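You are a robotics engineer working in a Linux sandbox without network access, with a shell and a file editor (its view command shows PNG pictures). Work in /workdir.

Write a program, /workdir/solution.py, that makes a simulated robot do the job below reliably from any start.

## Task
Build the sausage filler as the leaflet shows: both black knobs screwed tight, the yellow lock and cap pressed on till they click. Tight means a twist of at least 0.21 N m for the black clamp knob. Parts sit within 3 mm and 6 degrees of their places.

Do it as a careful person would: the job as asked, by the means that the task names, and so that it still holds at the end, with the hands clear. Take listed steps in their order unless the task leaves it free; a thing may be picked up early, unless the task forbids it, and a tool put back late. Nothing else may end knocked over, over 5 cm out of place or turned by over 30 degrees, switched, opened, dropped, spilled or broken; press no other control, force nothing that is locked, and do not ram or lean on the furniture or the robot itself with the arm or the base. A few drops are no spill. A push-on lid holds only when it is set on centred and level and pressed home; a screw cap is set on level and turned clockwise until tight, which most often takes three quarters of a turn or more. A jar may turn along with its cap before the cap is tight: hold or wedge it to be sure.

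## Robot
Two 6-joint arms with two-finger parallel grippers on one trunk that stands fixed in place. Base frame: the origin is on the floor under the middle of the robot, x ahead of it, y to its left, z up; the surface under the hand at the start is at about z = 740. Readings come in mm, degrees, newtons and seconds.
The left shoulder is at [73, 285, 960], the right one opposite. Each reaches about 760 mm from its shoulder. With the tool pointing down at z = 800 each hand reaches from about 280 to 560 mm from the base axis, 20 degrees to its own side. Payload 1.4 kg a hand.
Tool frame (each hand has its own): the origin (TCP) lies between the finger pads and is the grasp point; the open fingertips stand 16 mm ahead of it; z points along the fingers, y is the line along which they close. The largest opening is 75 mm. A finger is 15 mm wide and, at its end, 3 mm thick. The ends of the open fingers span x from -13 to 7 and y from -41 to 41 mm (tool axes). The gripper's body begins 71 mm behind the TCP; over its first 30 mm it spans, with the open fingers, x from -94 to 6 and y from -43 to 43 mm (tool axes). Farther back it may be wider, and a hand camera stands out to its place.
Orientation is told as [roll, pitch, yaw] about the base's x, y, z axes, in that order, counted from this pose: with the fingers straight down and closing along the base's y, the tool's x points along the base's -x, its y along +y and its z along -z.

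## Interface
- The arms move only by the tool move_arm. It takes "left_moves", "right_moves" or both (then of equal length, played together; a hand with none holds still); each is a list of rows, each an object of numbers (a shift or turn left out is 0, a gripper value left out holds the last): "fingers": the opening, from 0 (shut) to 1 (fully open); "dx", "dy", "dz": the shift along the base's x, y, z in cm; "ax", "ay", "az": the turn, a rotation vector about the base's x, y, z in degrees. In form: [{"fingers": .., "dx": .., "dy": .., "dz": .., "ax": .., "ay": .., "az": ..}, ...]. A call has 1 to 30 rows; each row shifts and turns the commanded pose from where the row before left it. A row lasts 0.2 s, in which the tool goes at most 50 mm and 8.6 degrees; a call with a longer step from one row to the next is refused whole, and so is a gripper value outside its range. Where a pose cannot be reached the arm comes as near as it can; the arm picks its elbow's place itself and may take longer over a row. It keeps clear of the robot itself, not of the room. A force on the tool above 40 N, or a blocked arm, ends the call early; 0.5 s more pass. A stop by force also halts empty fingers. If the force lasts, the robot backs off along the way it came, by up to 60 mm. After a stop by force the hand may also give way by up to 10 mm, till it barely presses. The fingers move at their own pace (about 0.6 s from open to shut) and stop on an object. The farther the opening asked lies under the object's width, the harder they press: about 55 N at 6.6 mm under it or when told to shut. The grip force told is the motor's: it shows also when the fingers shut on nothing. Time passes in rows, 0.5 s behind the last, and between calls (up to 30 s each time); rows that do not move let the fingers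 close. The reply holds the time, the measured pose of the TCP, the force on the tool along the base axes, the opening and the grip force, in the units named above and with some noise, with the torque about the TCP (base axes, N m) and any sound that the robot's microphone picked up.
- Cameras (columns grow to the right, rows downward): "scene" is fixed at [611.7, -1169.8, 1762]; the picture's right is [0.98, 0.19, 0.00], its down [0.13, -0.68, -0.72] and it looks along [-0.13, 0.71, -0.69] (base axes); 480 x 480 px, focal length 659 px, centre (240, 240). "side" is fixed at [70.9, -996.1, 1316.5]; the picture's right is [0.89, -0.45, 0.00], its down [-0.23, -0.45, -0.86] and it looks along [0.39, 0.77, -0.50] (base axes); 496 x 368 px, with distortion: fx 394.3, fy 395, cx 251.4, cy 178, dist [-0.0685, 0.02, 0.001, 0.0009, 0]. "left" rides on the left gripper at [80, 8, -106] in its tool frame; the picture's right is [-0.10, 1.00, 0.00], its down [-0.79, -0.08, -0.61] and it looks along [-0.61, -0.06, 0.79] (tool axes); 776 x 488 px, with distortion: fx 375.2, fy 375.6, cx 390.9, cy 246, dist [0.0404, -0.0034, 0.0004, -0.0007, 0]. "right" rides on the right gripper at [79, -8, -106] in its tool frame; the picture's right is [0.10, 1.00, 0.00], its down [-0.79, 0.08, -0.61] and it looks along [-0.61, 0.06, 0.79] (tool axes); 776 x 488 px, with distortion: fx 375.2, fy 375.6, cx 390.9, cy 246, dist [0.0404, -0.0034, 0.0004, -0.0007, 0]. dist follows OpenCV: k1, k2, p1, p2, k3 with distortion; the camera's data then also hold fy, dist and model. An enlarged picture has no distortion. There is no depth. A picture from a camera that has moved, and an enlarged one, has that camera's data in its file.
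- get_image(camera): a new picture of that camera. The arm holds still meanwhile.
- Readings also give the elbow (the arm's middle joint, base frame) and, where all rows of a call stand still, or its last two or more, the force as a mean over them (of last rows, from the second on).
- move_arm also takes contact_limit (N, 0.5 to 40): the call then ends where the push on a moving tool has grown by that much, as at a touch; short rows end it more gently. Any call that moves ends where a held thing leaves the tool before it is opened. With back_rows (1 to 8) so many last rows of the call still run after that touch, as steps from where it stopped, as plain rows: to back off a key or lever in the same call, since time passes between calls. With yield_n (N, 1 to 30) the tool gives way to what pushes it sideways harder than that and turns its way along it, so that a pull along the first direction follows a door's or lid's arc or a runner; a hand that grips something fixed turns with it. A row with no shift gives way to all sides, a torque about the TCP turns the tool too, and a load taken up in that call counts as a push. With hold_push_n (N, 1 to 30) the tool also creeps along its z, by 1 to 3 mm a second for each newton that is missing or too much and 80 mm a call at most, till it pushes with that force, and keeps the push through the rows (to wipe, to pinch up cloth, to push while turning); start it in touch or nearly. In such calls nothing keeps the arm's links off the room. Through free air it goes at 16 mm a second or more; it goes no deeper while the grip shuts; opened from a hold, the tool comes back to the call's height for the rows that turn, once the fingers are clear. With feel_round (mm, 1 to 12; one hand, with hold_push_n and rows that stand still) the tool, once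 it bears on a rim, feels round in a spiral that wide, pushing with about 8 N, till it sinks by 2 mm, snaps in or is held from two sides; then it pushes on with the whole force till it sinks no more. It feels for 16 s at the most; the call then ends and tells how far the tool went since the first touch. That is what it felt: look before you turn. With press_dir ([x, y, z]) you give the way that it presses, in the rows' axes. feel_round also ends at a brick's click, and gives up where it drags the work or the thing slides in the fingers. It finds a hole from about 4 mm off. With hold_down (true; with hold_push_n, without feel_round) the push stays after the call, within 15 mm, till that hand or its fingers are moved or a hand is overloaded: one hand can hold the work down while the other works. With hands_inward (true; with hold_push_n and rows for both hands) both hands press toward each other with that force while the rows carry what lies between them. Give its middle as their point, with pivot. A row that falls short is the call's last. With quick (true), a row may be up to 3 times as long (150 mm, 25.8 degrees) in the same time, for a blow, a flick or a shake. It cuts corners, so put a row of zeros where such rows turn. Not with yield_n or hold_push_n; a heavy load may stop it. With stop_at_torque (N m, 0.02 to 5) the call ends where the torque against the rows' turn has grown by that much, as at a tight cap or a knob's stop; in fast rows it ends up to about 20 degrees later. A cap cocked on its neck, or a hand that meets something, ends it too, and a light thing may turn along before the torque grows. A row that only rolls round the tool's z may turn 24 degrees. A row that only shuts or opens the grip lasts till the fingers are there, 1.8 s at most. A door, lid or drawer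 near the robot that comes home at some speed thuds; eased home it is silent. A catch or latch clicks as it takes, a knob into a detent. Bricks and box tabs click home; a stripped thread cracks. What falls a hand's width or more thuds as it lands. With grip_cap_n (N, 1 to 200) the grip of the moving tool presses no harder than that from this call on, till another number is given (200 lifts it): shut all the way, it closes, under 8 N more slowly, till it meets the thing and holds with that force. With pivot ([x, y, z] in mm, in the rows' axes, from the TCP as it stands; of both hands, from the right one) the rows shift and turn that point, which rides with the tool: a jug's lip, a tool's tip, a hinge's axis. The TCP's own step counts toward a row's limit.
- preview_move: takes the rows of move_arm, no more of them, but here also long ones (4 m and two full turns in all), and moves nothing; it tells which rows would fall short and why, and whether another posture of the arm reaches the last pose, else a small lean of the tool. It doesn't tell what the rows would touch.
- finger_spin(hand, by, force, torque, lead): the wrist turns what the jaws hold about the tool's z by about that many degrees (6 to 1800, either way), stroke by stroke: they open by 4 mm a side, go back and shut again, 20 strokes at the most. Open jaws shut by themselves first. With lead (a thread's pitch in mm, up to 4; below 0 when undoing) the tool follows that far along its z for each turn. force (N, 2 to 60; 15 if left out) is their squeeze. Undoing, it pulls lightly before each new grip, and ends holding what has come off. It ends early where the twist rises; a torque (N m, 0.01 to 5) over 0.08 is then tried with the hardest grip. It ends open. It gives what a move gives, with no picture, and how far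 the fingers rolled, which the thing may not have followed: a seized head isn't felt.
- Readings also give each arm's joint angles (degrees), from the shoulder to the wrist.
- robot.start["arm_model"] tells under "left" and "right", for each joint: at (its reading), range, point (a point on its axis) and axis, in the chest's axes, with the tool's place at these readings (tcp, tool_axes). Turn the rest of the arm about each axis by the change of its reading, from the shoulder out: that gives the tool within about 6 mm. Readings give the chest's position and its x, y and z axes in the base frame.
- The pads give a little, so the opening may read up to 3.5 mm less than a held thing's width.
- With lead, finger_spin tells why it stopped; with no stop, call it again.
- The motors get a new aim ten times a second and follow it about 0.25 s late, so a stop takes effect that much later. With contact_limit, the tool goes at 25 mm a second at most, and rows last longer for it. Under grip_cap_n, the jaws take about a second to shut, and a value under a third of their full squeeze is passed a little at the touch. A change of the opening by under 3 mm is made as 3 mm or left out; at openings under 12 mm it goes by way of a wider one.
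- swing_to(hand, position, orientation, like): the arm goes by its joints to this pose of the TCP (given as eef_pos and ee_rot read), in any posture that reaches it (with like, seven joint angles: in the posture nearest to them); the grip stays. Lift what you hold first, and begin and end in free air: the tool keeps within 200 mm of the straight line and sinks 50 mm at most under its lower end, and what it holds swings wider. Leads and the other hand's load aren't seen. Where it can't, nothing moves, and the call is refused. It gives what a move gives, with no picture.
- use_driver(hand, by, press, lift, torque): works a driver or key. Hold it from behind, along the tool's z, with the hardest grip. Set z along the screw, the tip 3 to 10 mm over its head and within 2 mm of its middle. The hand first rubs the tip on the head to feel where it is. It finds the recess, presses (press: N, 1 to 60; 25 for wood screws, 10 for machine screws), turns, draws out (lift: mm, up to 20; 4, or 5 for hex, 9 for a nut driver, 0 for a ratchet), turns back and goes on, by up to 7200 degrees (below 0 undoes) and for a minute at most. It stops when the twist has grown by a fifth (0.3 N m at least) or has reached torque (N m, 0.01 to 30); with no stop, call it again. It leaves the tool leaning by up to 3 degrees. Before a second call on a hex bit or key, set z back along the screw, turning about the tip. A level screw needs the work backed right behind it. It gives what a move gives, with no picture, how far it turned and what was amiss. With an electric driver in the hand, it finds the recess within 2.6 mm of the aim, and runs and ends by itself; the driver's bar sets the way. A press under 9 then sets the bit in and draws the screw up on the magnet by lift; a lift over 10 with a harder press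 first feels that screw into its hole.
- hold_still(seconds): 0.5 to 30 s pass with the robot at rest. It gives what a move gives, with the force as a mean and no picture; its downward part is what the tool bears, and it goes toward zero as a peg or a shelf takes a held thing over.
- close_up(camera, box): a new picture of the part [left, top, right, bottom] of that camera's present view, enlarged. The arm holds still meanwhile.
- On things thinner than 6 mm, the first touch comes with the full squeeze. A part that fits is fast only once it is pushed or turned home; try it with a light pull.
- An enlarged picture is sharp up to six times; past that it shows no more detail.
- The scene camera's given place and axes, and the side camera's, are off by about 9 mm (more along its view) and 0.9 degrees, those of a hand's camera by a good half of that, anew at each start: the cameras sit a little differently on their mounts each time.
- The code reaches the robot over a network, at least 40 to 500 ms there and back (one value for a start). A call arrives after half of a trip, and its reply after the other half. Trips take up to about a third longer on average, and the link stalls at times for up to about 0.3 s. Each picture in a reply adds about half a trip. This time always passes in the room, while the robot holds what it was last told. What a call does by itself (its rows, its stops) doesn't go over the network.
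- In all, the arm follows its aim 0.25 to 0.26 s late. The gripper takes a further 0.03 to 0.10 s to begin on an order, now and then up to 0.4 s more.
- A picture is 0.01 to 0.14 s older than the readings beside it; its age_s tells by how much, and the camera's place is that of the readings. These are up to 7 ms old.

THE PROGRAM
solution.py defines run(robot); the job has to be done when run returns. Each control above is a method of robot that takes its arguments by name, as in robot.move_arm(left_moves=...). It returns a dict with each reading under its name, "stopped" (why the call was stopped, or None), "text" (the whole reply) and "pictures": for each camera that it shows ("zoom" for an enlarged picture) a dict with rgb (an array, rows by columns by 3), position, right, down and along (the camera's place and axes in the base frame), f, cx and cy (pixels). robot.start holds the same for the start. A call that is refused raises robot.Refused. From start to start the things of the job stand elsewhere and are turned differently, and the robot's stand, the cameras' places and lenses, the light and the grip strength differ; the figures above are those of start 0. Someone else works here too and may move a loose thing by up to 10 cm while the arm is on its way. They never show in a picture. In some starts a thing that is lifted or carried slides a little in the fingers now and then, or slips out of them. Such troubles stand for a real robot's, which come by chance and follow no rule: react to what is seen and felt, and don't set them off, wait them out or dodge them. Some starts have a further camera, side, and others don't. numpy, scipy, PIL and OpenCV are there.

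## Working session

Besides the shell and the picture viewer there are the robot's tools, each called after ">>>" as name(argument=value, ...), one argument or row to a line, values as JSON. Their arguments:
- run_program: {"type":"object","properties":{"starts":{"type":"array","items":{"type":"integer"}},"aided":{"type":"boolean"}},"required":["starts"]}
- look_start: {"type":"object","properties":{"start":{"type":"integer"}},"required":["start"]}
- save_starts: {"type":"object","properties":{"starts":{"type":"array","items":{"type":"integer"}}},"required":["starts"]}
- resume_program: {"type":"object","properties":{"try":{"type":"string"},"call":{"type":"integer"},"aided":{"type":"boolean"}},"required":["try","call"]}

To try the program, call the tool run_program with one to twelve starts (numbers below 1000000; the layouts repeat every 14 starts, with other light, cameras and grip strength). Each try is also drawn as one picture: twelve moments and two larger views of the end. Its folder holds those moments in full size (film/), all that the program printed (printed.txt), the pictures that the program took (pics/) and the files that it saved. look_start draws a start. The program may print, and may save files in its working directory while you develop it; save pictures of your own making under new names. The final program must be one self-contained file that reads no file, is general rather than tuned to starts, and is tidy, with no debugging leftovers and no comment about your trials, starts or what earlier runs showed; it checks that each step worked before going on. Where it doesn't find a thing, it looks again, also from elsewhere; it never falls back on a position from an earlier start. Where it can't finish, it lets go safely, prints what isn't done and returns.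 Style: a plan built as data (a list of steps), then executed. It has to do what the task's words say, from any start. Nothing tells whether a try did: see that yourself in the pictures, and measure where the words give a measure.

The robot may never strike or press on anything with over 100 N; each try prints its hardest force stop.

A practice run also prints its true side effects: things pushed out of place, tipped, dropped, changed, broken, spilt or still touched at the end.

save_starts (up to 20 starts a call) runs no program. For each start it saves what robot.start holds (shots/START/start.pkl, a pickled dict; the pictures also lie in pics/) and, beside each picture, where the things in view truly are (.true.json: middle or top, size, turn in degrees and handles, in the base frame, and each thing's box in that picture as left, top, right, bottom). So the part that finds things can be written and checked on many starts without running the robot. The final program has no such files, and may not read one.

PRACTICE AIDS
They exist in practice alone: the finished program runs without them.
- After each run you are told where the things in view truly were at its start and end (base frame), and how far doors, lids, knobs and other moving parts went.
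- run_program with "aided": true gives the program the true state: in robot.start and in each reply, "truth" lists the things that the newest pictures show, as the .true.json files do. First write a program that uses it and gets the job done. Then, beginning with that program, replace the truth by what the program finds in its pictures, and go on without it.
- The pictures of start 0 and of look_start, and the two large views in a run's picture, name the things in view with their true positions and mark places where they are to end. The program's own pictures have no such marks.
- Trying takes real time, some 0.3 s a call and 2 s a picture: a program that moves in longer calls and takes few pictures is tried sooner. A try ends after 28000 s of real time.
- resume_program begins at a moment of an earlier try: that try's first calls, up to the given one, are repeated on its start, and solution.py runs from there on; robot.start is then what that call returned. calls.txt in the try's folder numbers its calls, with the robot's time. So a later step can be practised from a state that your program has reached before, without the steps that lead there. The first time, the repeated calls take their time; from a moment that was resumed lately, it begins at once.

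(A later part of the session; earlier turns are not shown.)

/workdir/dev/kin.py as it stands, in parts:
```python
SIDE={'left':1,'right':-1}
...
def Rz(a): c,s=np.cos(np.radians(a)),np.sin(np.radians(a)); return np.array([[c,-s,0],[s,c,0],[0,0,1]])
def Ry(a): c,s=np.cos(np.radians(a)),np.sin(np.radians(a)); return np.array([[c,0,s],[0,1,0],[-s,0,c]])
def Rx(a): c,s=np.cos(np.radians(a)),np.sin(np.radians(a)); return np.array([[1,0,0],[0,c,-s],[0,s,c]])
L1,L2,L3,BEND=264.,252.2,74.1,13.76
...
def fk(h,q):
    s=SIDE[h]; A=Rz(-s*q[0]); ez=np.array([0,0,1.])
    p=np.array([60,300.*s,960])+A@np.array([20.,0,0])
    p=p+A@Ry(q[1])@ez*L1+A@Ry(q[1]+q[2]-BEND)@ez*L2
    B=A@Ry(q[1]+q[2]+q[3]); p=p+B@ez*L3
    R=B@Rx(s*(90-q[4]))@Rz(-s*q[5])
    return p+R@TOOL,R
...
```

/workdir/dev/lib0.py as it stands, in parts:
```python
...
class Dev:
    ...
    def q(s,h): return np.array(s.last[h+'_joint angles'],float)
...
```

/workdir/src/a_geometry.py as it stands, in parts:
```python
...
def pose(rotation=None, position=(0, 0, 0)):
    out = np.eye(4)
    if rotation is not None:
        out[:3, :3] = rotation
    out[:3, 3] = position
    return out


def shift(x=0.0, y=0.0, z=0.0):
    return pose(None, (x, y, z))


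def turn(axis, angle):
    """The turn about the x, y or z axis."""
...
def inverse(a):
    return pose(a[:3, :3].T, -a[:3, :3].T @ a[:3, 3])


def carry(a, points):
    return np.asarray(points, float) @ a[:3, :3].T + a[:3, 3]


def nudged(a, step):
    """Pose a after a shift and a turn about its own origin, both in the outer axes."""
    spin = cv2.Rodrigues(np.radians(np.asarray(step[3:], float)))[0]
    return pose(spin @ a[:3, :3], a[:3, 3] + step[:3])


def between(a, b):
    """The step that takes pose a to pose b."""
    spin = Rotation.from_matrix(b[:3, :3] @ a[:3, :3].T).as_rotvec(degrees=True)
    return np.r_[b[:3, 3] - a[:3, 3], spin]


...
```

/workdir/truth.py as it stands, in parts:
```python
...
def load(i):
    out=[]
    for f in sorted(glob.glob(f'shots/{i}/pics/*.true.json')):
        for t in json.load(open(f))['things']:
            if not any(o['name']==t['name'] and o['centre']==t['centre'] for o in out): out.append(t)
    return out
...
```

```bash
cd /workdir; cat dev/lib0.py dev/kin.py dev/off.py dev/basefit.py dev/e6.py
```

```text
import numpy as np, cv2, pickle, json, time
from scipy.spatial.transform import Rotation as Rot
np.set_printoptions(precision=2, suppress=True, linewidth=160)
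R0=np.diag([-1.,1,-1])
def rpy2R(a): return Rot.from_euler('xyz',a,degrees=True).as_matrix()@R0
def R2rpy(R): return Rot.from_matrix(R@R0).as_euler('xyz',degrees=True)
def rv(v): return Rot.from_rotvec(np.asarray(v,float),degrees=True).as_matrix()
def lg(R): return Rot.from_matrix(R).as_rotvec(degrees=True)
class Dev:
    def __init__(s,robot):
        s.r=robot; s.last=robot.start; s.log=[]
        s.cmd={h:s.pose(h) for h in('left','right')}
    def pose(s,h): return np.array(s.last[h+'_eef_pos'],float), rpy2R(s.last[h+'_ee_rot'])
    def q(s,h): return np.array(s.last[h+'_joint angles'],float)
    def call(s,name,**k):
        r=getattr(s.r,name)(**k)
        if 'left_eef_pos' in r: s.last=r
        return r
    def show(s,h,tag=''):
        L=s.last
        print(tag,'t',L['clock'],'p',L[h+'_eef_pos'],'r',L[h+'_ee_rot'],'F',L[h+'_force'],'T',L[h+'_ft_torque'],'w',L[h+'_gripper_width'],L[h+'_grasp_force'],'q',L[h+'_joint angles'],L['stopped'] or '')
        ex=[l for l in L['text'].split('\n') if not l.startswith(('clock','left_','right_','chest','left joints','right joints'))]
        if ex: print('    ',ex)
    def go(s,h,p=None,R=None,f=None,step=30,astep=7,hold=0,**k):
        p0,Ra=s.cmd[h]
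        pm,Rm=s.pose(h)
        if np.linalg.norm(pm-p0)>18 or np.linalg.norm(lg(Rm@Ra.T))>5:
            print('resync',h,pm-p0); p0,Ra=pm,Rm
        p=p0 if p is None else np.array(p,float); R=Ra if R is None else R
        d=p-p0; a=lg(R@Ra.T)
        n=int(max(1,np.ceil(np.linalg.norm(d)/step),np.ceil(np.linalg.norm(a)/astep)))
        row=dict(dx=d[0]/n/10,dy=d[1]/n/10,dz=d[2]/n/10,ax=a[0]/n,ay=a[1]/n,az=a[2]/n)
        row={a:float(b) for a,b in row.items()}
        if f is not None: row['fingers']=f
        rows=[row]*n+[{}]*hold
        for i in range(0,len(rows),30):
            r=s.call('move_arm',**{h+'_moves':rows[i:i+30]},**k)
            if r['stopped']: break
        s.cmd[h]=(p,R)
        if r['stopped']: s.cmd[h]=s.pose(h)
        return r
    def fine(s,h,p,R,n=2):
        for i in range(n):
            pm,Rm=s.pose(h); pc,Rc=s.cmd[h]
            s.go(h,pc+np.array(p)-pm,R@Rm.T@Rc)
    def zoom(s,cam,u,v,z):
        W,H={'scene':(480,480),'side':(496,368)}.get(cam,(776,488))
        w,h=W/z/2,H/z/2
        u=min(max(u,w),W-w); v=min(max(v,h),H-h)
        return s.r.close_up(camera=cam,box=[float(u-w),float(v-h),float(u+w),float(v+h)])['pictures']['zoom']
CAM={'left':np.array([80.,8,-106]),'right':np.array([79.,-8,-106])}
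CAX={'left':np.array([[-.10,1,0],[-.79,-.08,-.61],[-.61,-.06,.79]]),'right':np.array([[.10,1,0],[-.79,.08,-.61],[-.61,.06,.79]])}
def pix(h,pose,X):
    p,R=pose; c=CAX[h]@(R.T@(np.array(X)-p)-CAM[h]); return 390.9+375.2*c[0]/c[2],246+375.6*c[1]/c[2]
def lookpose(h,X,D,yaw,pitch,v=120):
    R=Rot.from_euler('ZY',[yaw,pitch],degrees=True).as_matrix()@R0
    ray=CAX[h].T@np.array([0,(v-246)/375.,1]); ray/=np.linalg.norm(ray)
    return np.array(X,float)-R@(CAM[h]+D*ray),R
SIDE={'left':1,'right':-1}
QLO=np.array([-148,-88,2,-88,2,-118.]); QHI=np.array([173,118,175,88,178,118.])
def Rz(a): c,s=np.cos(np.radians(a)),np.sin(np.radians(a)); return np.array([[c,-s,0],[s,c,0],[0,0,1]])
def Ry(a): c,s=np.cos(np.radians(a)),np.sin(np.radians(a)); return np.array([[c,0,s],[0,1,0],[-s,0,c]])
def Rx(a): c,s=np.cos(np.radians(a)),np.sin(np.radians(a)); return np.array([[1,0,0],[0,c,-s],[0,s,c]])
L1,L2,L3,BEND=264.,252.2,74.1,13.76
TOOL=np.array([44.0,0,166.2])
def fk(h,q):
    s=SIDE[h]; A=Rz(-s*q[0]); ez=np.array([0,0,1.])
    p=np.array([60,300.*s,960])+A@np.array([20.,0,0])
    p=p+A@Ry(q[1])@ez*L1+A@Ry(q[1]+q[2]-BEND)@ez*L2
    B=A@Ry(q[1]+q[2]+q[3]); p=p+B@ez*L3
    R=B@Rx(s*(90-q[4]))@Rz(-s*q[5])
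    return p+R@TOOL,R
def ik(h,p,R):
    s=SIDE[h]; w=np.array(p)-R@TOOL-np.array([60,300.*s,960])
    az=np.degrees(np.arctan2(w[1],w[0])); A=Rz(az); M=A.T@R
    t=np.degrees(np.arctan2(M[0,2],M[2,2]))%360
    N=Ry(t).T@M
    a=np.degrees(np.arctan2(-N[1,2],N[2,2])); b=np.degrees(np.arctan2(-N[0,1],N[0,0]))
    r=np.hypot(w[0],w[1])-20-L3*np.sin(np.radians(t)); z=w[2]-L3*np.cos(np.radians(t))
    c=(r*r+z*z-L1*L1-L2*L2)/(2*L1*L2)
    if abs(c)>1: return None
    e=np.arccos(c); q2=np.degrees(np.arctan2(r,z)-np.arctan2(L2*np.sin(e),L1+L2*np.cos(e))); q3=np.degrees(e)+BEND
    return np.array([-s*az,q2,q3,t-q2-q3,90-s*a,-s*b])
def jac(h,q):
    p,R=fk(h,q); J=np.zeros((6,6))
    for j in range(6):
        e=np.zeros(6);e[j]=0.01;p2,R2=fk(h,q+e);J[:3,j]=(p2-p)/1000/np.radians(.01);J[3:,j]=lg(R2@R.T)/.01
    return J
# offline helpers
import glob, json, pickle, os, sys, time
for f in sorted(glob.glob('/workdir/src/[a-y]_*.py')): exec(compile(open(f).read(),f,'exec'))
np.set_printoptions(precision=2, suppress=True, linewidth=170)
from PIL import Image
def loadpic(stem):
    p=json.load(open(stem+'.json')); p['rgb']=np.array(Image.open(stem+'.png').convert('RGB')); return p
def overlay(view,bodies,others=(),scale=1,rot=True,gain=1.0,box=None):
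    im=cv2.resize(np.clip(view.rgb*float(gain),0,255).astype(np.uint8),None,fx=scale,fy=scale,interpolation=cv2.INTER_CUBIC)
    for b in bodies:
        t=Trace(view,b,(*bodies,*others))
        if len(t.contours)==0: continue
        for u,v in (t.project()[1]+0.5)*scale-0.5: cv2.circle(im,(int(u*16),int(v*16)),16,(0,255,0),-1,cv2.LINE_AA,4)
    if box is not None: im=im[int(box[1]*scale):int(box[3]*scale),int(box[0]*scale):int(box[2]*scale)]
    return im[::-1,::-1] if rot else im
def sheet(ims,cols=2,out='/tmp/m.png',scale=1):
    w=max(i.shape[1] for i in ims);h=max(i.shape[0] for i in ims)
    W=Image.new('RGB',(w*cols,h*((len(ims)+cols-1)//cols)))
    for k,i in enumerate(ims): W.paste(Image.fromarray(np.ascontiguousarray(i)),((k%cols)*w,(k//cols)*h))
    if scale!=1: W=W.resize((int(W.width*scale),int(W.height*scale)),Image.LANCZOS)
    W.save(out)
def dimfit(make,d,keys,pairs,free,reaches=(2,1,0.6,0.4),others=()):
    """pairs: list of (view, body); all bodies get shape make(d); free: bodies with slack"""
    from scipy.optimize import least_squares
    for reach in reaches:
        sh=make(d); tr=[]
        for v,b in pairs:
            b.shape=sh; t=Trace(v,b,(b,*others)); t.eye=carry(inverse(b.at),v.eye); allc=sh.contours(t.eye)
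            t.mask=v.sees(carry(b.at,allc[:,:3]),(b,*others))
            if t.mask.sum()<4: continue
            t.search(reach); _,miss,_,w=t.misfit(0.5*reach); _,px,_,n=t.project()
            t.n=n; t.e=px+n*(miss*t.scale)[:,None]; t.w=np.sqrt(w); tr.append(t)
        a0=[b.at for b in free]; x0=np.array([d[k] for k in keys],float); nf=6*len(free)
        sl=np.concatenate([b.slack for b in free])
        def res(x):
            for i,b in enumerate(free): b.at=nudged(a0[i],x[6*i:6*i+6])
            dd=dict(d); dd.update(zip(keys,x[nf:])); s=make(dd); r=[0.3*x[:nf]/sl,0.05*(x[nf:]-x0)]
            for t in tr:
                c=s.contours(t.eye)
                if len(c)!=len(t.mask): r.append(np.zeros(len(t.w))); continue
                c=c[t.mask]
                r.append(t.w*((t.view.project(carry(t.body.at,c[:,:3]))[0]-t.e)*t.n).sum(1))
            return np.concatenate(r)
        s=least_squares(res,np.r_[np.zeros(nf),x0],loss='soft_l1',f_scale=0.7,diff_step=None,max_nfev=8); r=res(s.x)
        d.update(zip(keys,s.x[nf:].tolist()))
    for v,b in pairs: b.shape=make(d)
    print({k:round(d[k],2) for k in keys},'rms px %.2f'%np.sqrt(np.mean(r**2)))
exec(open('/workdir/dev/off.py').read())
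def make(d):
    globals().update(d)
    solids=[Block((-94.3,-64.3+py,pb+.6),(94.3,64.3+py,pt-.6)),Tube(ro,pt,cz),Tube(ro,cz,ct-ch,rf),Tube(ro,ct-ch,ct,ri),Block((-so,yb,pt),(so,-44,zt))]
    edges=[circle(ro,ct,count=72),circle(ri,ct,count=72),circle(rd,cz,count=36)]
    walls=[(0,0,15,60,ro,ro)]
    for s in (1,-1):
        solids+=[Block((min(s*si,s*so),yf,pt),(max(s*si,s*so),yb,zt)),Block((min(s*si,s*li),yf,pt),(max(s*si,s*li),yl,zl)),Tube(rr,pt,202,at=(s*rx,ry)),Tube(8,pt,pt+8,at=(s*rx,0))]
        edges+=[line((s*so,yf,15),(s*so,yf,50),10),line((s*li,yf,15),(s*li,yf,50),10),line((s*li,yl,zl),(s*si,yl,zl),4),line((s*li,yl,zl),(s*li,yf,zl),4),line((s*si,yl,zt),(s*si,yb,zt),4)]
        walls+=[(s*rx,ry,25,160,rr,rr)]; edges+=[circle(rt,203,(s*rx,ry),16)]
    edges+=[line((-si,yb,zt),(si,yb,zt),10),line((-li,yf,zf),(li,yf,zf),6)]
    for a,b in (((-1,-1),(1,-1)),((1,-1),(1,1)),((1,1),(-1,1)),((-1,1),(-1,-1))):
        m=-np.r_[np.add(a,b)/2,0]
        for z,f in ((pt-0.5,m),(pb+0.5,-m)): edges.append(line((94.5*a[0],64.5*a[1]+py,z),(94.5*b[0],64.5*b[1]+py,z),24,f))
    return Shape(solids,edges,walls)
d=dict(pt=10,pb=0,so=26.3,si=18.6,li=12.2,yb=-52.4,yf=-63,yl=-58.8,zt=59,zl=56,cz=54.5,rx=72,ry=0,rt=3,zf=13,ro=51,ri=47.5,ct=66,rd=13.9,rr=4,rf=45.8,ch=2,py=-6)
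def locate(v,base,reach):
    a=v.camera.at; best=None
    for s in slide(v,base,(),reach)[:3]:
        v.camera.at=nudged(a,np.r_[-s,0,0,0]); sup=fit([v],[base],reaches=(6,3,1.5,0.8))[0]
        if best is None or sup[0]>best[0]: best=(sup[0],v.camera.at)
    v.camera.at=best[1]; return best[0]
if __name__=='__main__':
    items=[]
    for st in (0,8,10):
        L=pickle.load(open(f'runs/011_start{st}/log.pkl','rb')); t=L['truth']['sausage filler base']
        B=shift(*t['centre'][:2],740)@turn('z',t['yaw'])@shift(0,6,0)
        for l in L['log']:
            if 'q' in l: items.append((st,l,B,View(l['pic'],Body(None,inverse(B)@camera_pose(l['pic']),(8,8,8,3,3,3)))))
    base=Body(make(d),np.eye(4))
    for rnd in range(3):
        t0=time.time(); sup=np.array([locate(v,base,25 if rnd==0 else 6) for *_,v in items]); print(sup.reshape(3,-1).mean(1),sup.min())
        good=[items[a+i][3] for a,n in ((0,7),(24,4),(48,4)) for i in np.argsort(-sup[a:a+24])[:n]]
        dimfit(make,d,[k for k in d if k not in('rf','ch','pt')],[(v,base) for v in good],[v.camera for v in good],reaches=(3,2,1.2,0.7))
    pickle.dump([(st,{k:x for k,x in l.items() if k!='pic'},camera_pose(l['pic']),B@v.camera.at,s) for (st,l,B,v),s in zip(items,sup)],open('dev/cal011.pkl','wb'))
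    sheet([overlay(v,[base],gain=1.2,scale=1.5,box=(150,0,650,330)) for v in (good[0],good[3],good[8],good[12])])
def run(robot):
    d=Dev(robot); log=[]
    T={t['name']:t for t in robot.start['truth']} if isinstance(robot.start['truth'],list) else robot.start['truth']
    B=np.array(T['sausage filler base']['centre'])*[1,1,0]+[0,0,785]
    rng=np.random.default_rng(1)
    def goq(h,q):
        q0=ik(h,*d.cmd[h]); n=int(np.ceil(np.abs(q-q0).max()/2.6))+1; rows=[]
        for i in range(n):
            p0,Ra=fk(h,q0+(q-q0)*i/n); p,R=fk(h,q0+(q-q0)*(i+1)/n); a=lg(R@Ra.T); e=(p-p0)/10
            rows.append(dict(zip(['dx','dy','dz','ax','ay','az'],map(float,[*e,*a]))))
        rows+=[{}]*2
        for i in range(0,len(rows),30): d.call('move_arm',**{h+'_moves':rows[i:i+30]})
        d.cmd[h]=fk(h,q)
        if np.linalg.norm(d.pose(h)[0]-d.cmd[h][0])>25: print('lost',d.last['text'][-200:]); d.cmd[h]=d.pose(h)
    home={h:ik(h,[280,SIDE[h]*400,1000],Ry(-15)@R0) for h in SIDE}
    for h in SIDE: goq(h,home[h])
    for h in SIDE:
        n=0
        while n<12:
            p,R=lookpose(h,B,rng.uniform(280,420),rng.uniform(-80,80)-SIDE[h]*20,rng.uniform(-45,10),v=115)
            R2=rv(R[:,0]*[1,1,0]*rng.uniform(-25,25)); p=B+R2@(p-B); R=R2@R
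            q=ik(h,p,R)
            if q is None or (q<QLO+8).any() or (q>QHI-8).any() or q[2]<40 or p[2]<930 or p[0]<280: continue
            if p[2]<985 and np.linalg.norm((p-B)[:2])<150: continue
            q0=ik(h,*d.cmd[h])
            if any((lambda p: p[2]<(975 if np.linalg.norm((p-B)[:2])<150 or p[0]>500 else 925))(fk(h,q0+(q-q0)*t)[0]) for t in np.linspace(.1,.9,9)): continue
            goq(h,q); n+=1
            u,v=pix(h,d.pose(h),B); z=d.zoom(h,u,v,1.7)
            log.append(dict(h=h,q=np.delete(d.q(h),2),pose=d.pose(h),qc=q,pic=z))
        robot.get_image(camera=h)
        for f in (1.0,0.6,0.2,0.0):
            d.call('move_arm',**{h+'_moves':[dict(fingers=f)]+[{}]*3}); z=d.zoom(h,391,260,2.2)
            log.append(dict(h=h,f=d.last[h+'_gripper_width'],pose=d.pose(h),pic=z))
        d.call('move_arm',**{h+'_moves':[dict(fingers=1,dz=2)]})
        d.cmd[h]=d.pose(h); goq(h,home[h])
    pickle.dump(dict(log=log,truth=T),open('log.pkl','wb'))
```

View /workdir/start0/pics/000_scene.png

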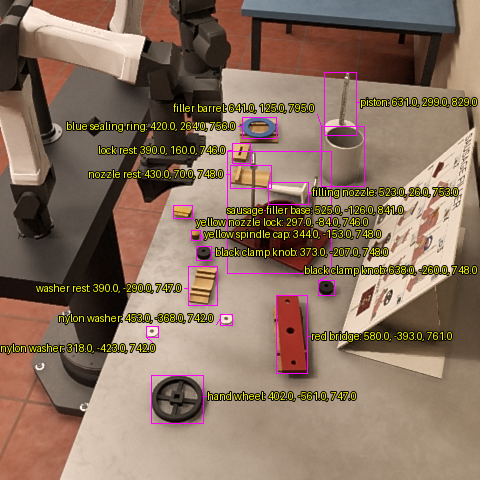

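```bash
cd /workdir; sed -i 's/yb=-52.4,yf=-63,yl=-58.8,zt=59,zl=56/yb=-57,yf=-67,yl=-63,zt=60,zl=60/' dev/basefit.py; sed -i "s/not in('rf','ch','pt')/not in('rf','ch')/" dev/basefit.py; time python3 dev/basefit.py
```

```text
[0.54 0.69 0.65] 0.2973690641784404
{'pt': 11.91, 'pb': 4.33, 'so': 25.73, 'si': 18.56, 'li': 11.91, 'yb': -56.17, 'yf': -66.17, 'yl': -61.83, 'zt': 59.61, 'zl': 59.68, 'cz': 55.12, 'rx': 72.2, 'ry': 0.02, 'rt': 2.92, 'zf': 8.89, 'ro': 51.04, 'ri': 47.5, 'ct': 67.04, 'rd': 13.81, 'rr': 3.93, 'py': -5.08} rms px 0.29
[0.62 0.84 0.86] 0.3127002306474848
{'pt': 12.01, 'pb': 4.49, 'so': 25.88, 'si': 18.57, 'li': 11.93, 'yb': -56.11, 'yf': -65.81, 'yl': -61.81, 'zt': 59.5, 'zl': 59.65, 'cz': 55.12, 'rx': 72.19, 'ry': 0.05, 'rt': 2.9, 'zf': 8.89, 'ro': 51.05, 'ri': 47.52, 'ct': 67.04, 'rd': 13.81, 'rr': 3.94, 'py': -5.06} rms px 0.27
[0.67 0.85 0.86] 0.3386019980632619
{'pt': 12.02, 'pb': 4.48, 'so': 25.85, 'si': 18.57, 'li': 11.94, 'yb': -56.13, 'yf': -65.87, 'yl': -61.84, 'zt': 59.5, 'zl': 59.62, 'cz': 55.12, 'rx': 72.2, 'ry': 0.04, 'rt': 2.9, 'zf': 8.89, 'ro': 51.06, 'ri': 47.52, 'ct': 67.04, 'rd': 13.81, 'rr': 3.94, 'py': -5.06} rms px 0.27
real	1m10.053s
user	1m20.588s
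sys	0m1.196s
```

View /tmp/m.png

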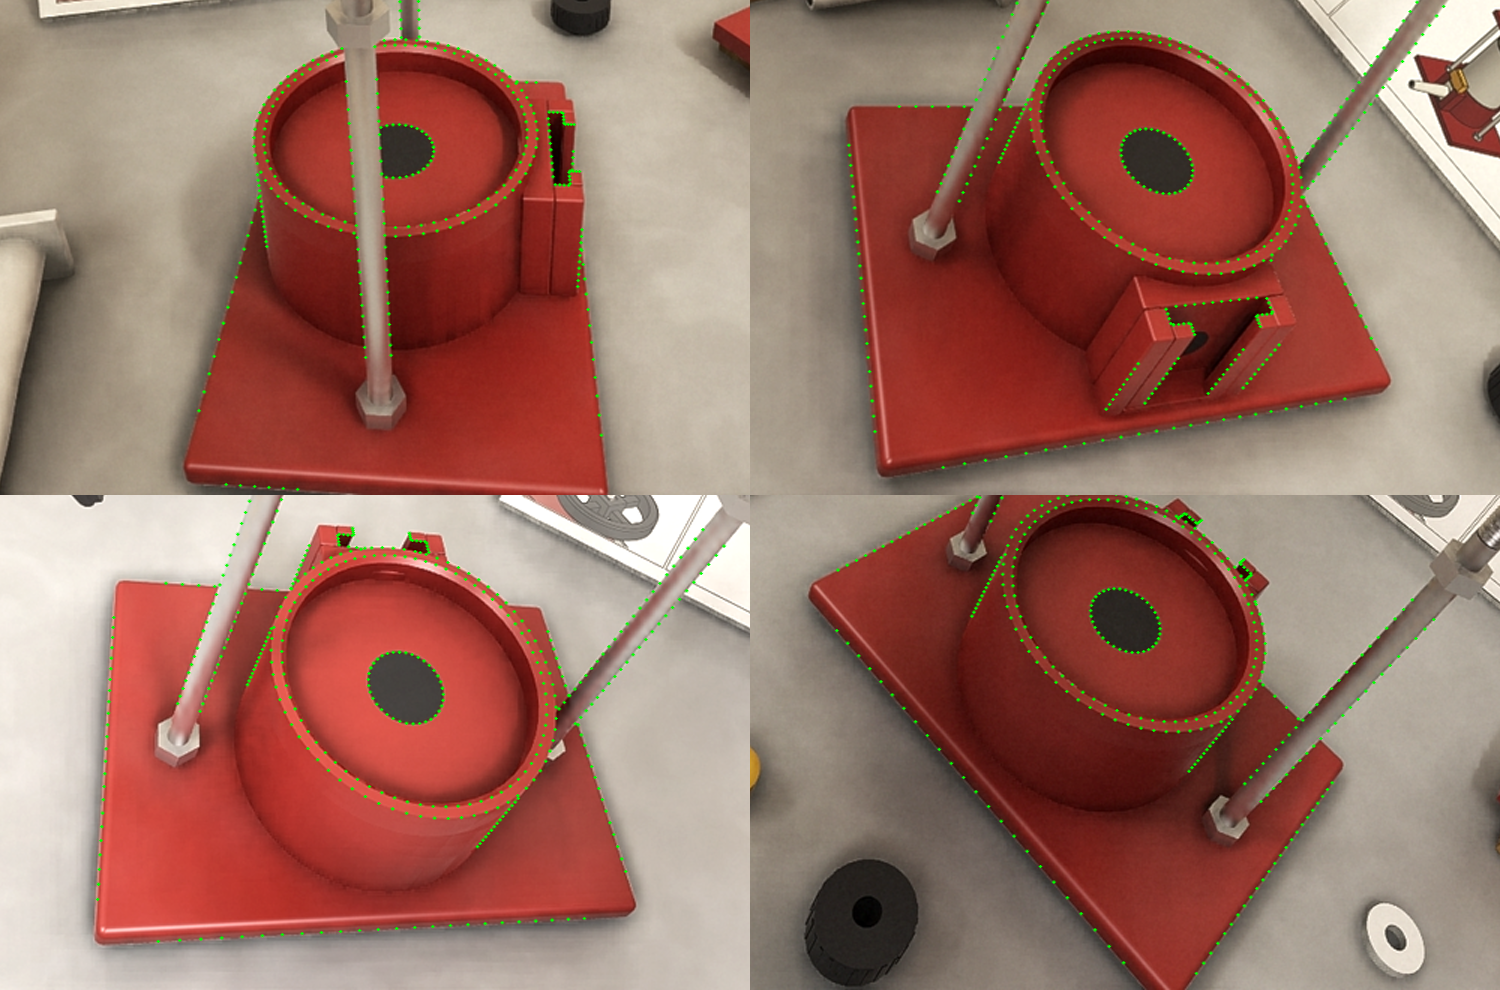

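```bash
cd /workdir; cat > dev/fkerr.py <<'EOF'
exec(open('/workdir/dev/off.py').read())
from scipy.spatial.transform import Rotation as Rot
def lg(R): return Rot.from_matrix(R).as_rotvec(degrees=True)
exec(open('/workdir/dev/kin.py').read())
from scipy.optimize import least_squares
D=pickle.load(open('dev/cal011.pkl','rb'))
def FK(h,q): p,R=fk(h,q); return pose(R,p)
for st in (0,8,10):
  for h in ('left','right'):
    it=[d for d in D if d[0]==st and d[1]['h']==h]
    M=[inverse(pose(d[1]['pose'][1],d[1]['pose'][0]))@d[2] for d in it]
    print(st,h,'mount spread',np.std([m[:3,3] for m in M],0),M[0][:3,3])
    for d in it: print('  ',d[1]['q'].round(0),(d[1]['q']-d[1]['qc']).round(1),between(d[2],d[3]).round(1),round(d[4],2))
EOF
python3 dev/fkerr.py
```

```text
0 left mount spread [0.31 0.18 0.2 ] [  79.02    7.64 -106.49]
   [44. 41. 45. 70. 92. 69.] [ 0.  -2.   2.4 -1.1 -0.5 -0.7] [-17.    1.7   5.5   3.   -0.9   4.2] 0.41
   [ 30.  26.  77.  50.  73. -18.] [ 0.2  1.6 -0.3  0.4  0.6  0.4] [ -1.9   7.3 -10.    3.1   2.4   3.3] 0.53
   [ 48.  12.  92.  42.  98. -20.] [-0.2  1.4 -0.7  1.  -0.8  0.6] [33.5 33.4  5.7  1.1  0.3 -3.7] 0.34
   [ 52.  20.  95.  26. 105.   0.] [-0.2 -1.1 -0.7  1.  -0.8 -0.8] [ 21.1  16.3 -12.8   2.1   1.7   1.7] 0.46
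   [35. 17. 96. 33. 80. 14.] [ 0.2  1.6  0.4 -0.8  0.7 -0.5] [24.6 33.1  7.9 -1.  -0.4 -2.6] 0.37
   [ 18.  28.  82.  44.  53. -26.] [ 0.1 -1.4  1.6 -1.2  0.7  0.7] [  4.2   9.3 -21.3   1.7   3.2   1.1] 0.47
   [43. 14. 99. 31. 91. -5.] [-0.3  1.3 -0.9  1.  -1.  -0.7] [  1.8  14.8 -38.7   0.3  -2.1   2.4] 0.44
   [ 25.  44.  43.  73.  64. -24.] [ 0.3 -1.4  1.  -0.9  0.8  0.7] [ -0.7  17.4 -24.2   1.4   1.7   1.3] 0.45
   [ 38.  25.  86.  36.  82. -12.] [-0.2  1.7 -0.9  0.9 -0.8 -0.7] [10.3  2.9 -9.1  3.1  1.   1.6] 0.37
   [ 57.  37.  54.  66. 112.  24.] [-0.1 -1.   0.7 -0.9 -1.  -0.7] [  7.2   3.9 -11.8   4.1  -1.2   3.4] 0.89
   [ 32.  42.  43.  71.  75. -29.] [ 0.4 -1.3  0.9 -1.   1.1  0.9] [12.4  2.2 -7.4  2.8  2.2  1.8] 0.36
   [38. 43. 41. 72. 84. 11.] [-0.2 -0.3  0.1 -0.1 -0.6 -0.7] [17.5 13.8 -9.1  3.4  3.   1.3] 0.49
0 right mount spread [0.33 0.19 0.23] [  79.84   -7.57 -106.04]
   [ 54.  13.  95.  62. 127.  80.] [-0.5 -1.   1.   0.4 -1.2 -0.6] [-3.7  9.1 -1.6 -0.2 -0.4  0.1] 0.83
   [ 38.  11.  94.  58. 112.   2.] [0.5 0.9 0.9 0.5 0.7 0.9] [-8.6  5.  -2.  -0.7 -0.9  0.3] 0.84
   [ 48.  21.  82.  67. 123.  37.] [-0.1 -1.3  1.5 -0.7 -1.  -0.6] [-7.1  6.1 -3.6 -0.4 -0.7  0. ] 0.87
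   [  2. -11. 118.  43.  70.   7.] [ 0.3  0.7 -0.6  0.6  0.8  0.5] [-8.8  5.4 -0.5 -0.9 -1.2  0.2] 0.85
   [  3.  21.  70.  76.  71. -51.] [-0.3 -0.9  1.  -0.3 -0.6  0.7] [-8.  -1.8  1.  -0.8 -1.5  0. ] 0.89
   [ 20.  20.  74.  69.  88. -76.] [-0.5  0.5 -0.2  0.6 -0.8  0.7] [-5.4 -2.7  2.5 -0.6 -1.4  0.1] 0.92
   [ 36.  16.  85.  63. 109.  59.] [-0.3  1.2 -0.7  0.7 -0.9 -0.8] [-5.2  8.3 -1.4 -0.4 -0.7  0.2] 0.92
   [ 22. -32. 145.  22.  92.  16.] [ 0.1  0.5 -0.9  0.9  0.2  0.5] [-7.3  7.  -1.5 -0.9 -1.  -0.1] 0.83
   [ 48.  13.  94.  60. 122.  81.] [-0.2 -1.   1.3 -0.6 -0.9 -0.5] [-3.9  9.3 -2.2 -0.3 -0.6  0.1] 0.89
   [ 39.  -4. 120.  33. 115.  33.] [ 0.5  0.7 -0.6  0.6  0.8  0.6] [-7.   6.8 -1.7 -0.5 -0.7  0.3] 0.82
   [ 45.  10.  88.  67. 116.  41.] [-0.3 -1.   1.2 -0.5 -0.8 -0.4] [-7.5  6.9 -2.8 -0.4 -0.8  0.1] 0.89
   [ 30.   7.  99.  50. 103. -17.] [ 0.4  1.2 -0.6  0.6  0.8  1.1] [-8.6  3.1 -0.5 -0.7 -1.   0.3] 0.89
8 left mount spread [0.34 0.25 0.42] [  79.48    7.52 -106.39]
   [36. 28. 66. 62. 89. 62.] [-0.  -1.1  0.8  0.6 -0.5 -0.4] [ 3.7  7.3 -7.4  0.8 -0.3 -3.5] 0.92
   [31. 36. 45. 78. 83. 16.] [ 0.4 -1.5  1.6 -1.1  0.9  0.6] [ 6.4  1.5 -5.9  0.6 -0.4 -3.7] 0.88
   [ 20.  20.  83.  53.  68. -28.] [ 0.4  1.4 -0.8  0.8  1.   0.6] [ 7.9 -4.4 -3.8  0.6 -1.  -3.5] 0.89
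   [33. 39. 45. 76. 86. 81.] [-0.2 -1.1  0.5 -0.7 -0.4 -0.4] [ 1.1  7.5 -8.7  0.5 -0.4 -3.4] 0.91
   [ 38.   2. 104.  40.  92. -28.] [-0.2  1.2 -0.6  0.6 -0.5  0.6] [ 8.7 -3.4 -2.4  1.7 -0.3 -3.3] 0.85
   [ 43.  10. 110.  20. 100.  -6.] [-0.2 -0.9 -0.4  0.3 -0.5 -0.6] [ 9.9 -0.4  1.8  2.4 -0.1 -3.1] 0.79
   [ 25.  10. 104.  34.  74.   5.] [ 0.4  0.9  1.3 -1.1  0.8 -0.5] [ 8.4 -0.4 -2.5  1.3 -0.9 -3.5] 0.85
   [  8.  29.  80.  53.  50. -38.] [ 0.3 -0.8  0.5 -0.3  1.   0.4] [ 8.4 -6.1 -1.9  0.1 -1.7 -2.9] 0.82
   [ 33.   5. 109.  30.  85. -13.] [-0.3  1.2 -0.7  0.8 -0.5 -0.4] [ 9.5 -1.2 -0.5  1.8 -0.5 -3.3] 0.85
   [ 64.  38.  68.  61. 131.  46.] [-0.3 -1.1  0.7 -0.1 -1.1 -0.5] [ 8.5  4.7 -2.2  2.8  1.3 -2.5] 0.83
   [ 63.  38.  58.  73. 125.  63.] [ 0.3  0.9  0.8 -0.6  0.6 -0.7] [ 4.4  6.8 -5.4  2.5  1.  -3.3] 0.84
   [ 51.  23.  77.  57. 111.  19.] [ 0.4  1.5 -0.8  0.7  0.9  0.5] [ 7.8  1.7 -4.7  2.   0.5 -3.6] 0.85
8 right mount spread [0.23 0.17 0.21] [  79.55   -8.39 -106.2 ]
   [ 42.  29.  62.  73. 109.  27.] [ 0.1 -1.1  0.6 -0.2 -0.7 -0. ] [-8.8  0.4  6.2  2.1  1.2 -1.3] 0.89
   [ 59.  30.  70.  73. 128.  87.] [-0.3 -1.  -0.6  0.1 -1.2 -0.6] [-7.6  5.2  7.   2.2  2.1 -1.7] 0.79
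   [ 46.  25.  74.  66. 114.  10.] [ 0.2  1.4 -0.7  0.7  0.7  0.5] [-10.7   1.1   3.6   1.9   1.1  -1.2] 0.92
   [ 18.  -8. 116.  38.  79.  19.] [ 0.2  0.8 -0.7  0.8  0.9 -0.4] [-11.4  -3.2   8.    1.9   0.3  -0.1] 0.82
   [ 14.  24.  65.  74.  75. -40.] [ 0.5 -1.1  1.1 -0.7  1.1  0.6] [-9.6 -5.8  3.9  2.  -0.3 -1.1] 0.82
   [ 29.  29.  60.  74.  91. -68.] [-0.3 -0.7  0.3  1.  -0.7  0.4] [-7.3 -8.6  2.6  2.4 -0.  -1.3] 0.88
   [ 44.  29.  65.  72. 111.  67.] [-0.4  0.3 -0.8  0.5 -1.  -0.9] [-7.1  0.8 11.3  2.5  1.8 -1.1] 0.82
   [ 39. -20. 138.  18. 104.  28.] [ 0.2  0.4 -0.7  0.9  0.6  0.3] [-13.1   0.4   5.9   1.9   0.9   0.1] 0.77
   [ 54.  28.  71.  70. 123.  88.] [-0.3 -1.2  0.8 -0.5 -0.8 -0.6] [-7.4  3.8  8.6  2.4  1.9 -1.4] 0.85
   [ 48.  10. 106.  38. 119.  42.] [ 0.2  1.1 -0.8  1.   0.4  0.4] [-11.7   1.2   6.7   2.2   1.5  -0.4] 0.85
   [ 52.  26.  66.  76. 119.  48.] [-0.3 -1.   0.7 -0.4  0.2 -0.6] [-9.8  1.9  6.5  2.1  1.6 -1.4] 0.82
   [ 40.  18.  86.  55. 106.  -9.] [ 0.3  1.4 -0.8  0.8  0.5  0.5] [-10.1  -1.5   3.2   2.    0.8  -0.9] 0.91
10 left mount spread [0.18 0.29 0.15] [  79.85    8.   -106.28]
   [32. 19. 80. 59. 88. 58.] [-0.2 -0.9  0.7  0.9 -0.5 -0.8] [-10.8  -0.2  -5.2   1.9  -1.5  -3.9] 0.95
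   [27. 25. 63. 72. 82. 12.] [ 0.2 -1.4  1.5 -1.1  0.5  0.6] [-6.6  2.8 -2.5  2.3 -1.7 -4. ] 0.89
   [ 15.  15.  90.  54.  66. -33.] [ 0.1  1.7 -1.2  1.2  0.6  0.3] [-0.2  3.5 -1.   2.8 -2.5 -3.4] 0.84
   [30. 27. 64. 69. 85. 77.] [-0.3 -1.   0.6 -0.6 -0.4 -0.6] [-12.5  -3.4  -4.5   1.5  -1.8  -3.9] 0.92
   [ 34.  -6. 111.  41.  90. -32.] [-0.2  1.1 -1.1  1.1 -0.3  0.8] [ 0.7  3.6  2.6  3.5 -2.  -2.7] 0.87
   [ 40.   1. 119.  20.  98.  -9.] [-0.5 -0.8 -1.   1.2 -0.8 -0.7] [-0.4  5.1  0.8  3.8 -1.8 -2.6] 0.86
   [ 19.   2. 110.  36.  71.  -0.] [ 0.1 -0.6  0.8 -0.3  0.6 -1. ] [-4.   3.5 -3.6  3.1 -2.4 -3.3] 0.82
   [  3.  25.  86.  56.  48. -45.] [ 0.2 -0.9  0.9 -0.5  0.7  0.4] [ 1.4  2.6 -2.6  2.6 -3.3 -3.3] 0.79
   [25. 42. 44. 80. 79. 78.] [-0.3 -1.1  0.5 -0.3 -0.4 -0.6] [-12.5  -3.4  -3.3   1.   -1.9  -4. ] 0.92
   [ 28.  -3. 117.  30.  82. -16.] [-0.5  1.1 -1.1  1.  -0.5  0.4] [-0.5  4.5  0.1  3.5 -2.  -2.7] 0.83
   [ 66.  34.  65.  75. 130.  58.] [-0.3 -1.4  0.8 -0.6 -1.2 -0.8] [-6.   0.4 -3.5  3.3  0.2 -2.8] 0.84
   [ 64.  29.  84.  56. 132.  46.] [ 0.2  1.4 -0.8  0.8 -0.8  0.4] [-7.   1.4 -3.3  3.7  0.1 -2.9] 0.86
10 right mount spread [0.18 0.29 0.14] [  79.93   -8.04 -106.17]
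   [36. 30. 64. 68. 95. 11.] [-0.4 -1.4  1.8 -0.4 -0.7 -0.6] [ -0.6 -12.6   3.   -2.2   0.7   2.9] 0.88
   [ 16.  -3. 111.  42.  72. -24.] [ 0.5  0.9 -0.8  0.7  0.6  0.5] [ 0.9 -9.5  1.  -2.   0.2  2.3] 0.88
   [ 33.  -0. 106.  43.  91.  20.] [-0.4 -0.6  0.9 -0.7 -0.5 -0.7] [ -3.  -12.3  -0.3  -2.8   0.4   2.4] 0.8
   [ 47.  35.  53.  78. 110.  32.] [-0.3 -1.1  0.8 -0.4 -0.6 -0.6] [ -2.  -12.5   3.   -3.    1.1   2.8] 0.94
   [ 51.  31.  65.  71. 115.  16.] [-0.3  1.6 -1.   0.9 -0.6  0.7] [  1.2 -12.9   3.9  -3.    1.1   2.7] 0.95
   [ 27.  -8. 116.  37.  84.  27.] [ 0.3  0.9 -1.2  1.4  0.2 -0.8] [-5.4 -9.3 -2.4 -2.9  0.2  2.4] 0.81
   [ 21.  23.  67.  72.  77. -34.] [ 0.3 -0.7  0.4 -0.1  0.5  0.4] [  3.7 -10.    2.4  -1.3   0.2   2.9] 0.89
   [  9.  33.  69.  65.  55. -66.] [ 0.4 -1.3 -0.7  0.5  0.8  0.8] [ 7.  -6.4 -1.  -0.5 -0.3  2.5] 0.8
   [ 13.  20.  86.  54.  63. -57.] [-0.4  1.5 -1.1  0.8 -0.5 -0.6] [ 7.  -9.2 -1.6 -0.9 -0.1  2.4] 0.81
   [  8.  27.  70.  70.  60. -51.] [ 0.3 -1.3  1.3 -0.8  0.8 -0.6] [ 5.4 -7.2  2.2 -1.  -0.2  2.7] 0.81
   [ 45.  22.  80.  58. 107.  -4.] [-0.4  1.3 -0.8  0.7 -0.9 -0.9] [  3.2 -12.9   4.1  -2.8   0.8   2.9] 0.9
   [ 20.  26.  64.  73.  75. -69.] [ 0.4 -0.6  0.2 -0.1  0.7  0.5] [ 8.  -6.1  1.8 -1.   0.4  2.9] 0.85
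```

```bash
cd /workdir; cat > dev/fkerr2.py <<'EOF'
exec(open('/workdir/dev/off.py').read())
from scipy.spatial.transform import Rotation as Rot
def lg(R): return Rot.from_matrix(R).as_rotvec(degrees=True)
exec(open('/workdir/dev/kin.py').read())
from scipy.optimize import least_squares
D=pickle.load(open('dev/cal011.pkl','rb'))
def FK(h,q): p,R=fk(h,q); return pose(R,p)
def grav(h,q):
    # rough gravity torques per joint, Nm
    def U(q):
        s=SIDE[h]; ez=np.array([0,0,1.]); A=Rz(-s*q[0])
        e=A@Ry(q[1])@ez*L1; w=e+A@Ry(q[1]+q[2]-BEND)@ez*L2; B=A@Ry(q[1]+q[2]+q[3]); w2=w+B@ez*L3
        R=B@Rx(s*(90-q[4]))@Rz(-s*q[5]); g=w2+R@np.array([10,0,70.])
        return 9.81e-3*(1.2*e[2]/2+0.9*(e[2]+w[2])/2+0.4*w[2]+0.4*w2[2]+0.8*g[2])
    return np.array([-(U(q+np.eye(6)[j]*.01)-U(q))/np.radians(.01) for j in range(6)])
def run(st,hs,use):
    it=[d for d in D if d[0]==st and d[1]['h'] in hs and d[4]>0.7]
    B=pickle.load(open(f'runs/011_start{st}/log.pkl','rb'))['truth']['sausage filler base']; C=np.r_[B['centre'][:2],800]
    G=[grav(d[1]['h'],d[1]['q']) for d in it]
    Ms={h:np.mean([inverse(FK(h,d[1]['q']))@d[2] for d in it if d[1]['h']==h],0) for h in hs}
    def unpack(x):
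        P={}
        for i,h in enumerate(hs): P[h]=x[3+30*i:33+30*i].reshape(5,6)
        return x[:3],P
    sig=np.r_[[0.6,0.6,0.5],np.tile(np.r_[[3]*6,[3,3,5,.6,.6,.6],[0.5*use[0]+1e-4]*6,[0.5*use[1]+1e-4]*6,[0.5*use[2]+1e-4]*6],len(hs))]
    def res(x,raw=False):
        b,P=unpack(x*sig); W=shift(*C)@shift(b[0],b[1],0)@turn('z',b[2])@shift(*-C); out=[]
        for d,g in zip(it,G):
            h=d[1]['h']; p=P[h]; q=d[1]['q']
            qt=q+p[0]+p[2]*g+p[3]*np.sign(q-d[1]['qc'])+p[4]*np.tanh(g/0.05)
            M=inverse(FK(h,q))@d[2]
            cam=FK(h,qt)@M@nudged(np.eye(4),p[1])
            E=cam@inverse(W@d[3])   # world error
            out.append(np.r_[carry(E,C)-C,lg(E[:3,:3])])
        out=np.array(out)
        if raw: return out
        return np.r_[(out/[.3,.3,.3,.1,.1,.1]).ravel(),x]
    s=least_squares(res,np.zeros(len(sig)),loss='soft_l1'); o=res(s.x,True); b,P=unpack(s.x*sig)
    print(st,use,'rms',np.sqrt((o**2).mean(0)),'base',b)
    return P,o,G
if __name__=='__main__':
  for st,hs in ((0,['right']),(8,['left','right']),(10,['left','right'])):
    for use in ((0,0,0),(1,0,0),(0,1,0),(0,0,1),(1,1,1)):
        P,o,G=run(st,hs,use)
        if use in((0,0,0),(1,1,1)):
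            for h in hs: print(h); print(P[h][:2+3*use[0]])
  print(np.array(G))
EOF
time python3 dev/fkerr2.py
```

```text
0 (0, 0, 0) rms [0.82 0.98 0.32 0.14 0.13 0.16] base [3.   0.18 0.61]
right
[[ 0.06 -0.27  0.22 -0.86  0.27 -0.72]
 [ 4.77 -2.67 -4.38  0.12 -0.01 -0.49]]
0 (1, 0, 0) rms [0.46 1.14 0.2  0.11 0.17 0.16] base [0.44 0.07 0.62]
0 (0, 1, 0) rms [0.35 0.21 0.41 0.1  0.1  0.07] base [3.52 0.16 0.76]
0 (0, 0, 1) rms [0.77 1.09 0.24 0.11 0.12 0.16] base [3.53 0.17 0.67]
0 (1, 1, 1) rms [0.29 0.13 0.34 0.11 0.14 0.07] base [1.35 0.14 0.69]
right
[[ 0.28 -0.69 -0.07 -1.11  0.34 -0.75]
 [ 4.41 -1.91 -5.6   0.18 -0.09 -0.41]
 [ 0.    0.05  0.12 -0.03 -0.34 -0.  ]
 [ 0.16  0.04  0.03  0.02  0.04  0.07]
 [-0.   -0.02 -0.   -0.04  0.06  0.02]]
8 (0, 0, 0) rms [0.65 1.03 0.57 0.1  0.17 0.15] base [5.59 4.56 0.44]
left
[[-0.94  0.47 -0.48  0.55 -0.66 -3.88]
 [-1.69  0.33  8.78  0.1  -0.33  0.05]]
right
[[-0.79 -0.17  0.18 -0.91 -2.66  0.54]
 [ 1.28  3.25 -7.47  0.42 -0.35 -0.39]]
8 (1, 0, 0) rms [0.61 1.13 0.57 0.11 0.17 0.15] base [3.3  0.93 0.02]
8 (0, 1, 0) rms [0.41 0.44 0.37 0.1  0.19 0.11] base [5.71 5.41 0.55]
8 (0, 0, 1) rms [0.65 1.03 0.59 0.1  0.16 0.15] base [5.58 4.61 0.43]
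8 (1, 1, 1) rms [0.3  0.34 0.39 0.11 0.18 0.1 ] base [3.15 1.19 0.08]
left
[[-0.49  0.09 -1.26  0.28 -0.8  -3.82]
 [-1.38  0.33  8.27  0.1  -0.18  0.15]
 [-0.    0.06  0.13  0.45 -0.59 -0.01]
 [ 0.17  0.08 -0.   -0.    0.06  0.06]
 [ 0.    0.   -0.03  0.01  0.09 -0.15]]
right
[[-0.79 -1.32  1.36 -0.99 -2.48  0.87]
 [ 1.04  2.54 -8.17  0.39 -0.45 -0.46]
 [-0.    0.08 -0.12  0.38  0.26  0.01]
 [ 0.07  0.02  0.01  0.01 -0.06 -0.07]
 [-0.   -0.03  0.03 -0.03  0.12  0.24]]
10 (0, 0, 0) rms [0.8  0.79 0.82 0.14 0.16 0.13] base [-0.95 -3.76 -1.2 ]
left
[[ 0.95  0.05 -0.23 -0.26  1.18 -4.52]
 [-2.92 -3.93 -3.88  0.76 -0.24  0.2 ]]
right
[[-0.61 -0.11  0.38  1.51 -0.03 -2.45]
 [ 0.46 -0.9  -3.57 -0.01 -0.4  -0.58]]
10 (1, 0, 0) rms [0.72 0.79 0.72 0.12 0.2  0.13] base [-0.07 -1.08 -0.98]
10 (0, 1, 0) rms [0.39 0.35 0.42 0.12 0.18 0.1 ] base [-0.6  -1.96 -1.1 ]
10 (0, 0, 1) rms [0.78 0.79 0.81 0.14 0.16 0.14] base [-0.85 -3.45 -1.2 ]
10 (1, 1, 1) rms [0.24 0.28 0.29 0.09 0.22 0.08] base [-0.28 -0.69 -0.94]
left
[[ 0.67 -0.04  0.8  -0.34  1.03 -4.55]
 [-2.78 -3.81 -4.79  0.73 -0.15  0.3 ]
 [ 0.    0.01 -0.16  0.29  0.01 -0.01]
 [ 0.16  0.07  0.03  0.03  0.08  0.07]
 [-0.   -0.    0.02 -0.15  0.05 -0.2 ]]
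right
[[-0.3   0.58 -3.46  2.2   0.01 -2.41]
 [ 0.8  -3.1  -3.51 -0.13 -0.42 -0.6 ]
 [-0.    0.03  0.4   0.44 -0.05 -0.01]
 [ 0.16  0.13  0.01 -0.03  0.04  0.07]
 [-0.    0.02 -0.06  0.05  0.07 -0.11]]
[[-0.    8.17  5.56  0.5   0.08 -0.03]
 [-0.    8.7   5.3   0.4   0.09 -0.02]
 [-0.    7.57  5.53  0.46  0.17 -0.01]
 [-0.    9.05  5.41  0.46  0.12 -0.03]
 [-0.    4.94  5.82  0.75 -0.03  0.02]
 [-0.    5.89  5.72  0.85 -0.06  0.02]
 [-0.    5.96  5.69  0.68  0.15 -0.02]
 [-0.    8.65  5.28  0.25  0.31 -0.02]
 [-0.   10.57  5.16  0.32  0.17 -0.02]
 [-0.    5.33  5.78  0.78  0.04  0.  ]
 [-0.    9.63  5.15  0.1  -0.3   0.02]
 [-0.    9.13  5.23  0.22 -0.32  0.02]
 [-0.    9.39  5.36  0.36 -0.03  0.  ]
 [-0.    5.31  5.71  0.65  0.12 -0.  ]
 [-0.    5.68  5.75  0.68  0.01 -0.01]
 [-0.    9.76  5.14  0.26 -0.14  0.01]
 [-0.    9.35  5.26  0.23 -0.2   0.03]
 [-0.    4.67  5.8   0.75  0.08 -0.03]
 [-0.    8.4   5.3   0.39  0.08 -0.  ]
 [-0.    9.75  5.34  0.27  0.25 -0.  ]
 [-0.    8.28  5.49  0.43  0.18  0.  ]
 [-0.    8.96  5.3   0.26  0.21 -0.01]
 [-0.    8.46  5.47  0.4  -0.16  0.02]
 [-0.    8.78  5.32  0.41  0.07  0.02]]
real	1m15.476s
user	1m38.945s
sys	0m0.295s
```

```bash
cd /workdir
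ls runs/006_start0/pics | head -100 | tr '\n' ' '; python3 mont.py 3 0.66 runs/006_start0/pics/0{07,14,20,26,32,38,76,83,84,90}_zoom.png 2>&1; cat mont.py truth.py
```

```text
000_left.json 000_left.png 000_right.json 000_right.png 000_scene.json 000_scene.png 000_side.json 000_side.png 007_zoom.json 007_zoom.png 014_zoom.json 014_zoom.png 020_zoom.json 020_zoom.png 026_zoom.json 026_zoom.png 032_zoom.json 032_zoom.png 038_zoom.json 038_zoom.png 044_right.json 044_right.png 045_zoom.json 045_zoom.png 046_zoom.json 046_zoom.png 052_right.json 052_right.png 053_zoom.json 053_zoom.png 054_zoom.json 054_zoom.png 060_right.json 060_right.png 061_zoom.json 061_zoom.png 062_zoom.json 062_zoom.png 070_zoom.json 070_zoom.png 076_zoom.json 076_zoom.png 082_left.json 082_left.png 083_zoom.json 083_zoom.png 084_zoom.json 084_zoom.png 090_zoom.json 090_zoom.png import sys
from PIL import Image
def mont(files,out,cols=2,scale=1.0,crop=None):
    ims=[Image.open(f).convert('RGB') for f in files]
    if crop: ims=[i.crop(crop) for i in ims]
    ims=[i.resize((int(i.width*scale),int(i.height*scale)),Image.LANCZOS) for i in ims]
    w=max(i.width for i in ims);h=max(i.height for i in ims)
    rows=(len(ims)+cols-1)//cols
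    W=Image.new('RGB',(w*cols,h*rows))
    for k,i in enumerate(ims): W.paste(i,((k%cols)*w,(k//cols)*h))
    W.save(out)
if __name__=='__main__':
    mont(sys.argv[3:],'/tmp/m.png',int(sys.argv[1]),float(sys.argv[2]))
import json,glob,pickle
def load(i):
    out=[]
    for f in sorted(glob.glob(f'shots/{i}/pics/*.true.json')):
        for t in json.load(open(f))['things']:
            if not any(o['name']==t['name'] and o['centre']==t['centre'] for o in out): out.append(t)
    return out
if __name__=='__main__':
    A={i:load(i) for i in range(14)}
    names=sorted({t['name'] for a in A.values() for t in a})
    for n in names:
        print(n, {tuple(t['size']) for a in A.values() for t in a if t['name']==n})
        print('   ',' | '.join(f"{i}:"+';'.join("%d,%d,%d y%d t%d"%(*t['centre'],t['yaw'],t['tilt']) for t in A[i] if t['name']==n) for i in range(14)))
    for i in range(14):
        s=pickle.load(open(f'shots/{i}/start.pkl','rb'))
        print(i,s['left_eef_pos'],s['left_ee_rot'],s['right_eef_pos'],s['right_ee_rot'],s['chest position'],list(s['pictures']))
```

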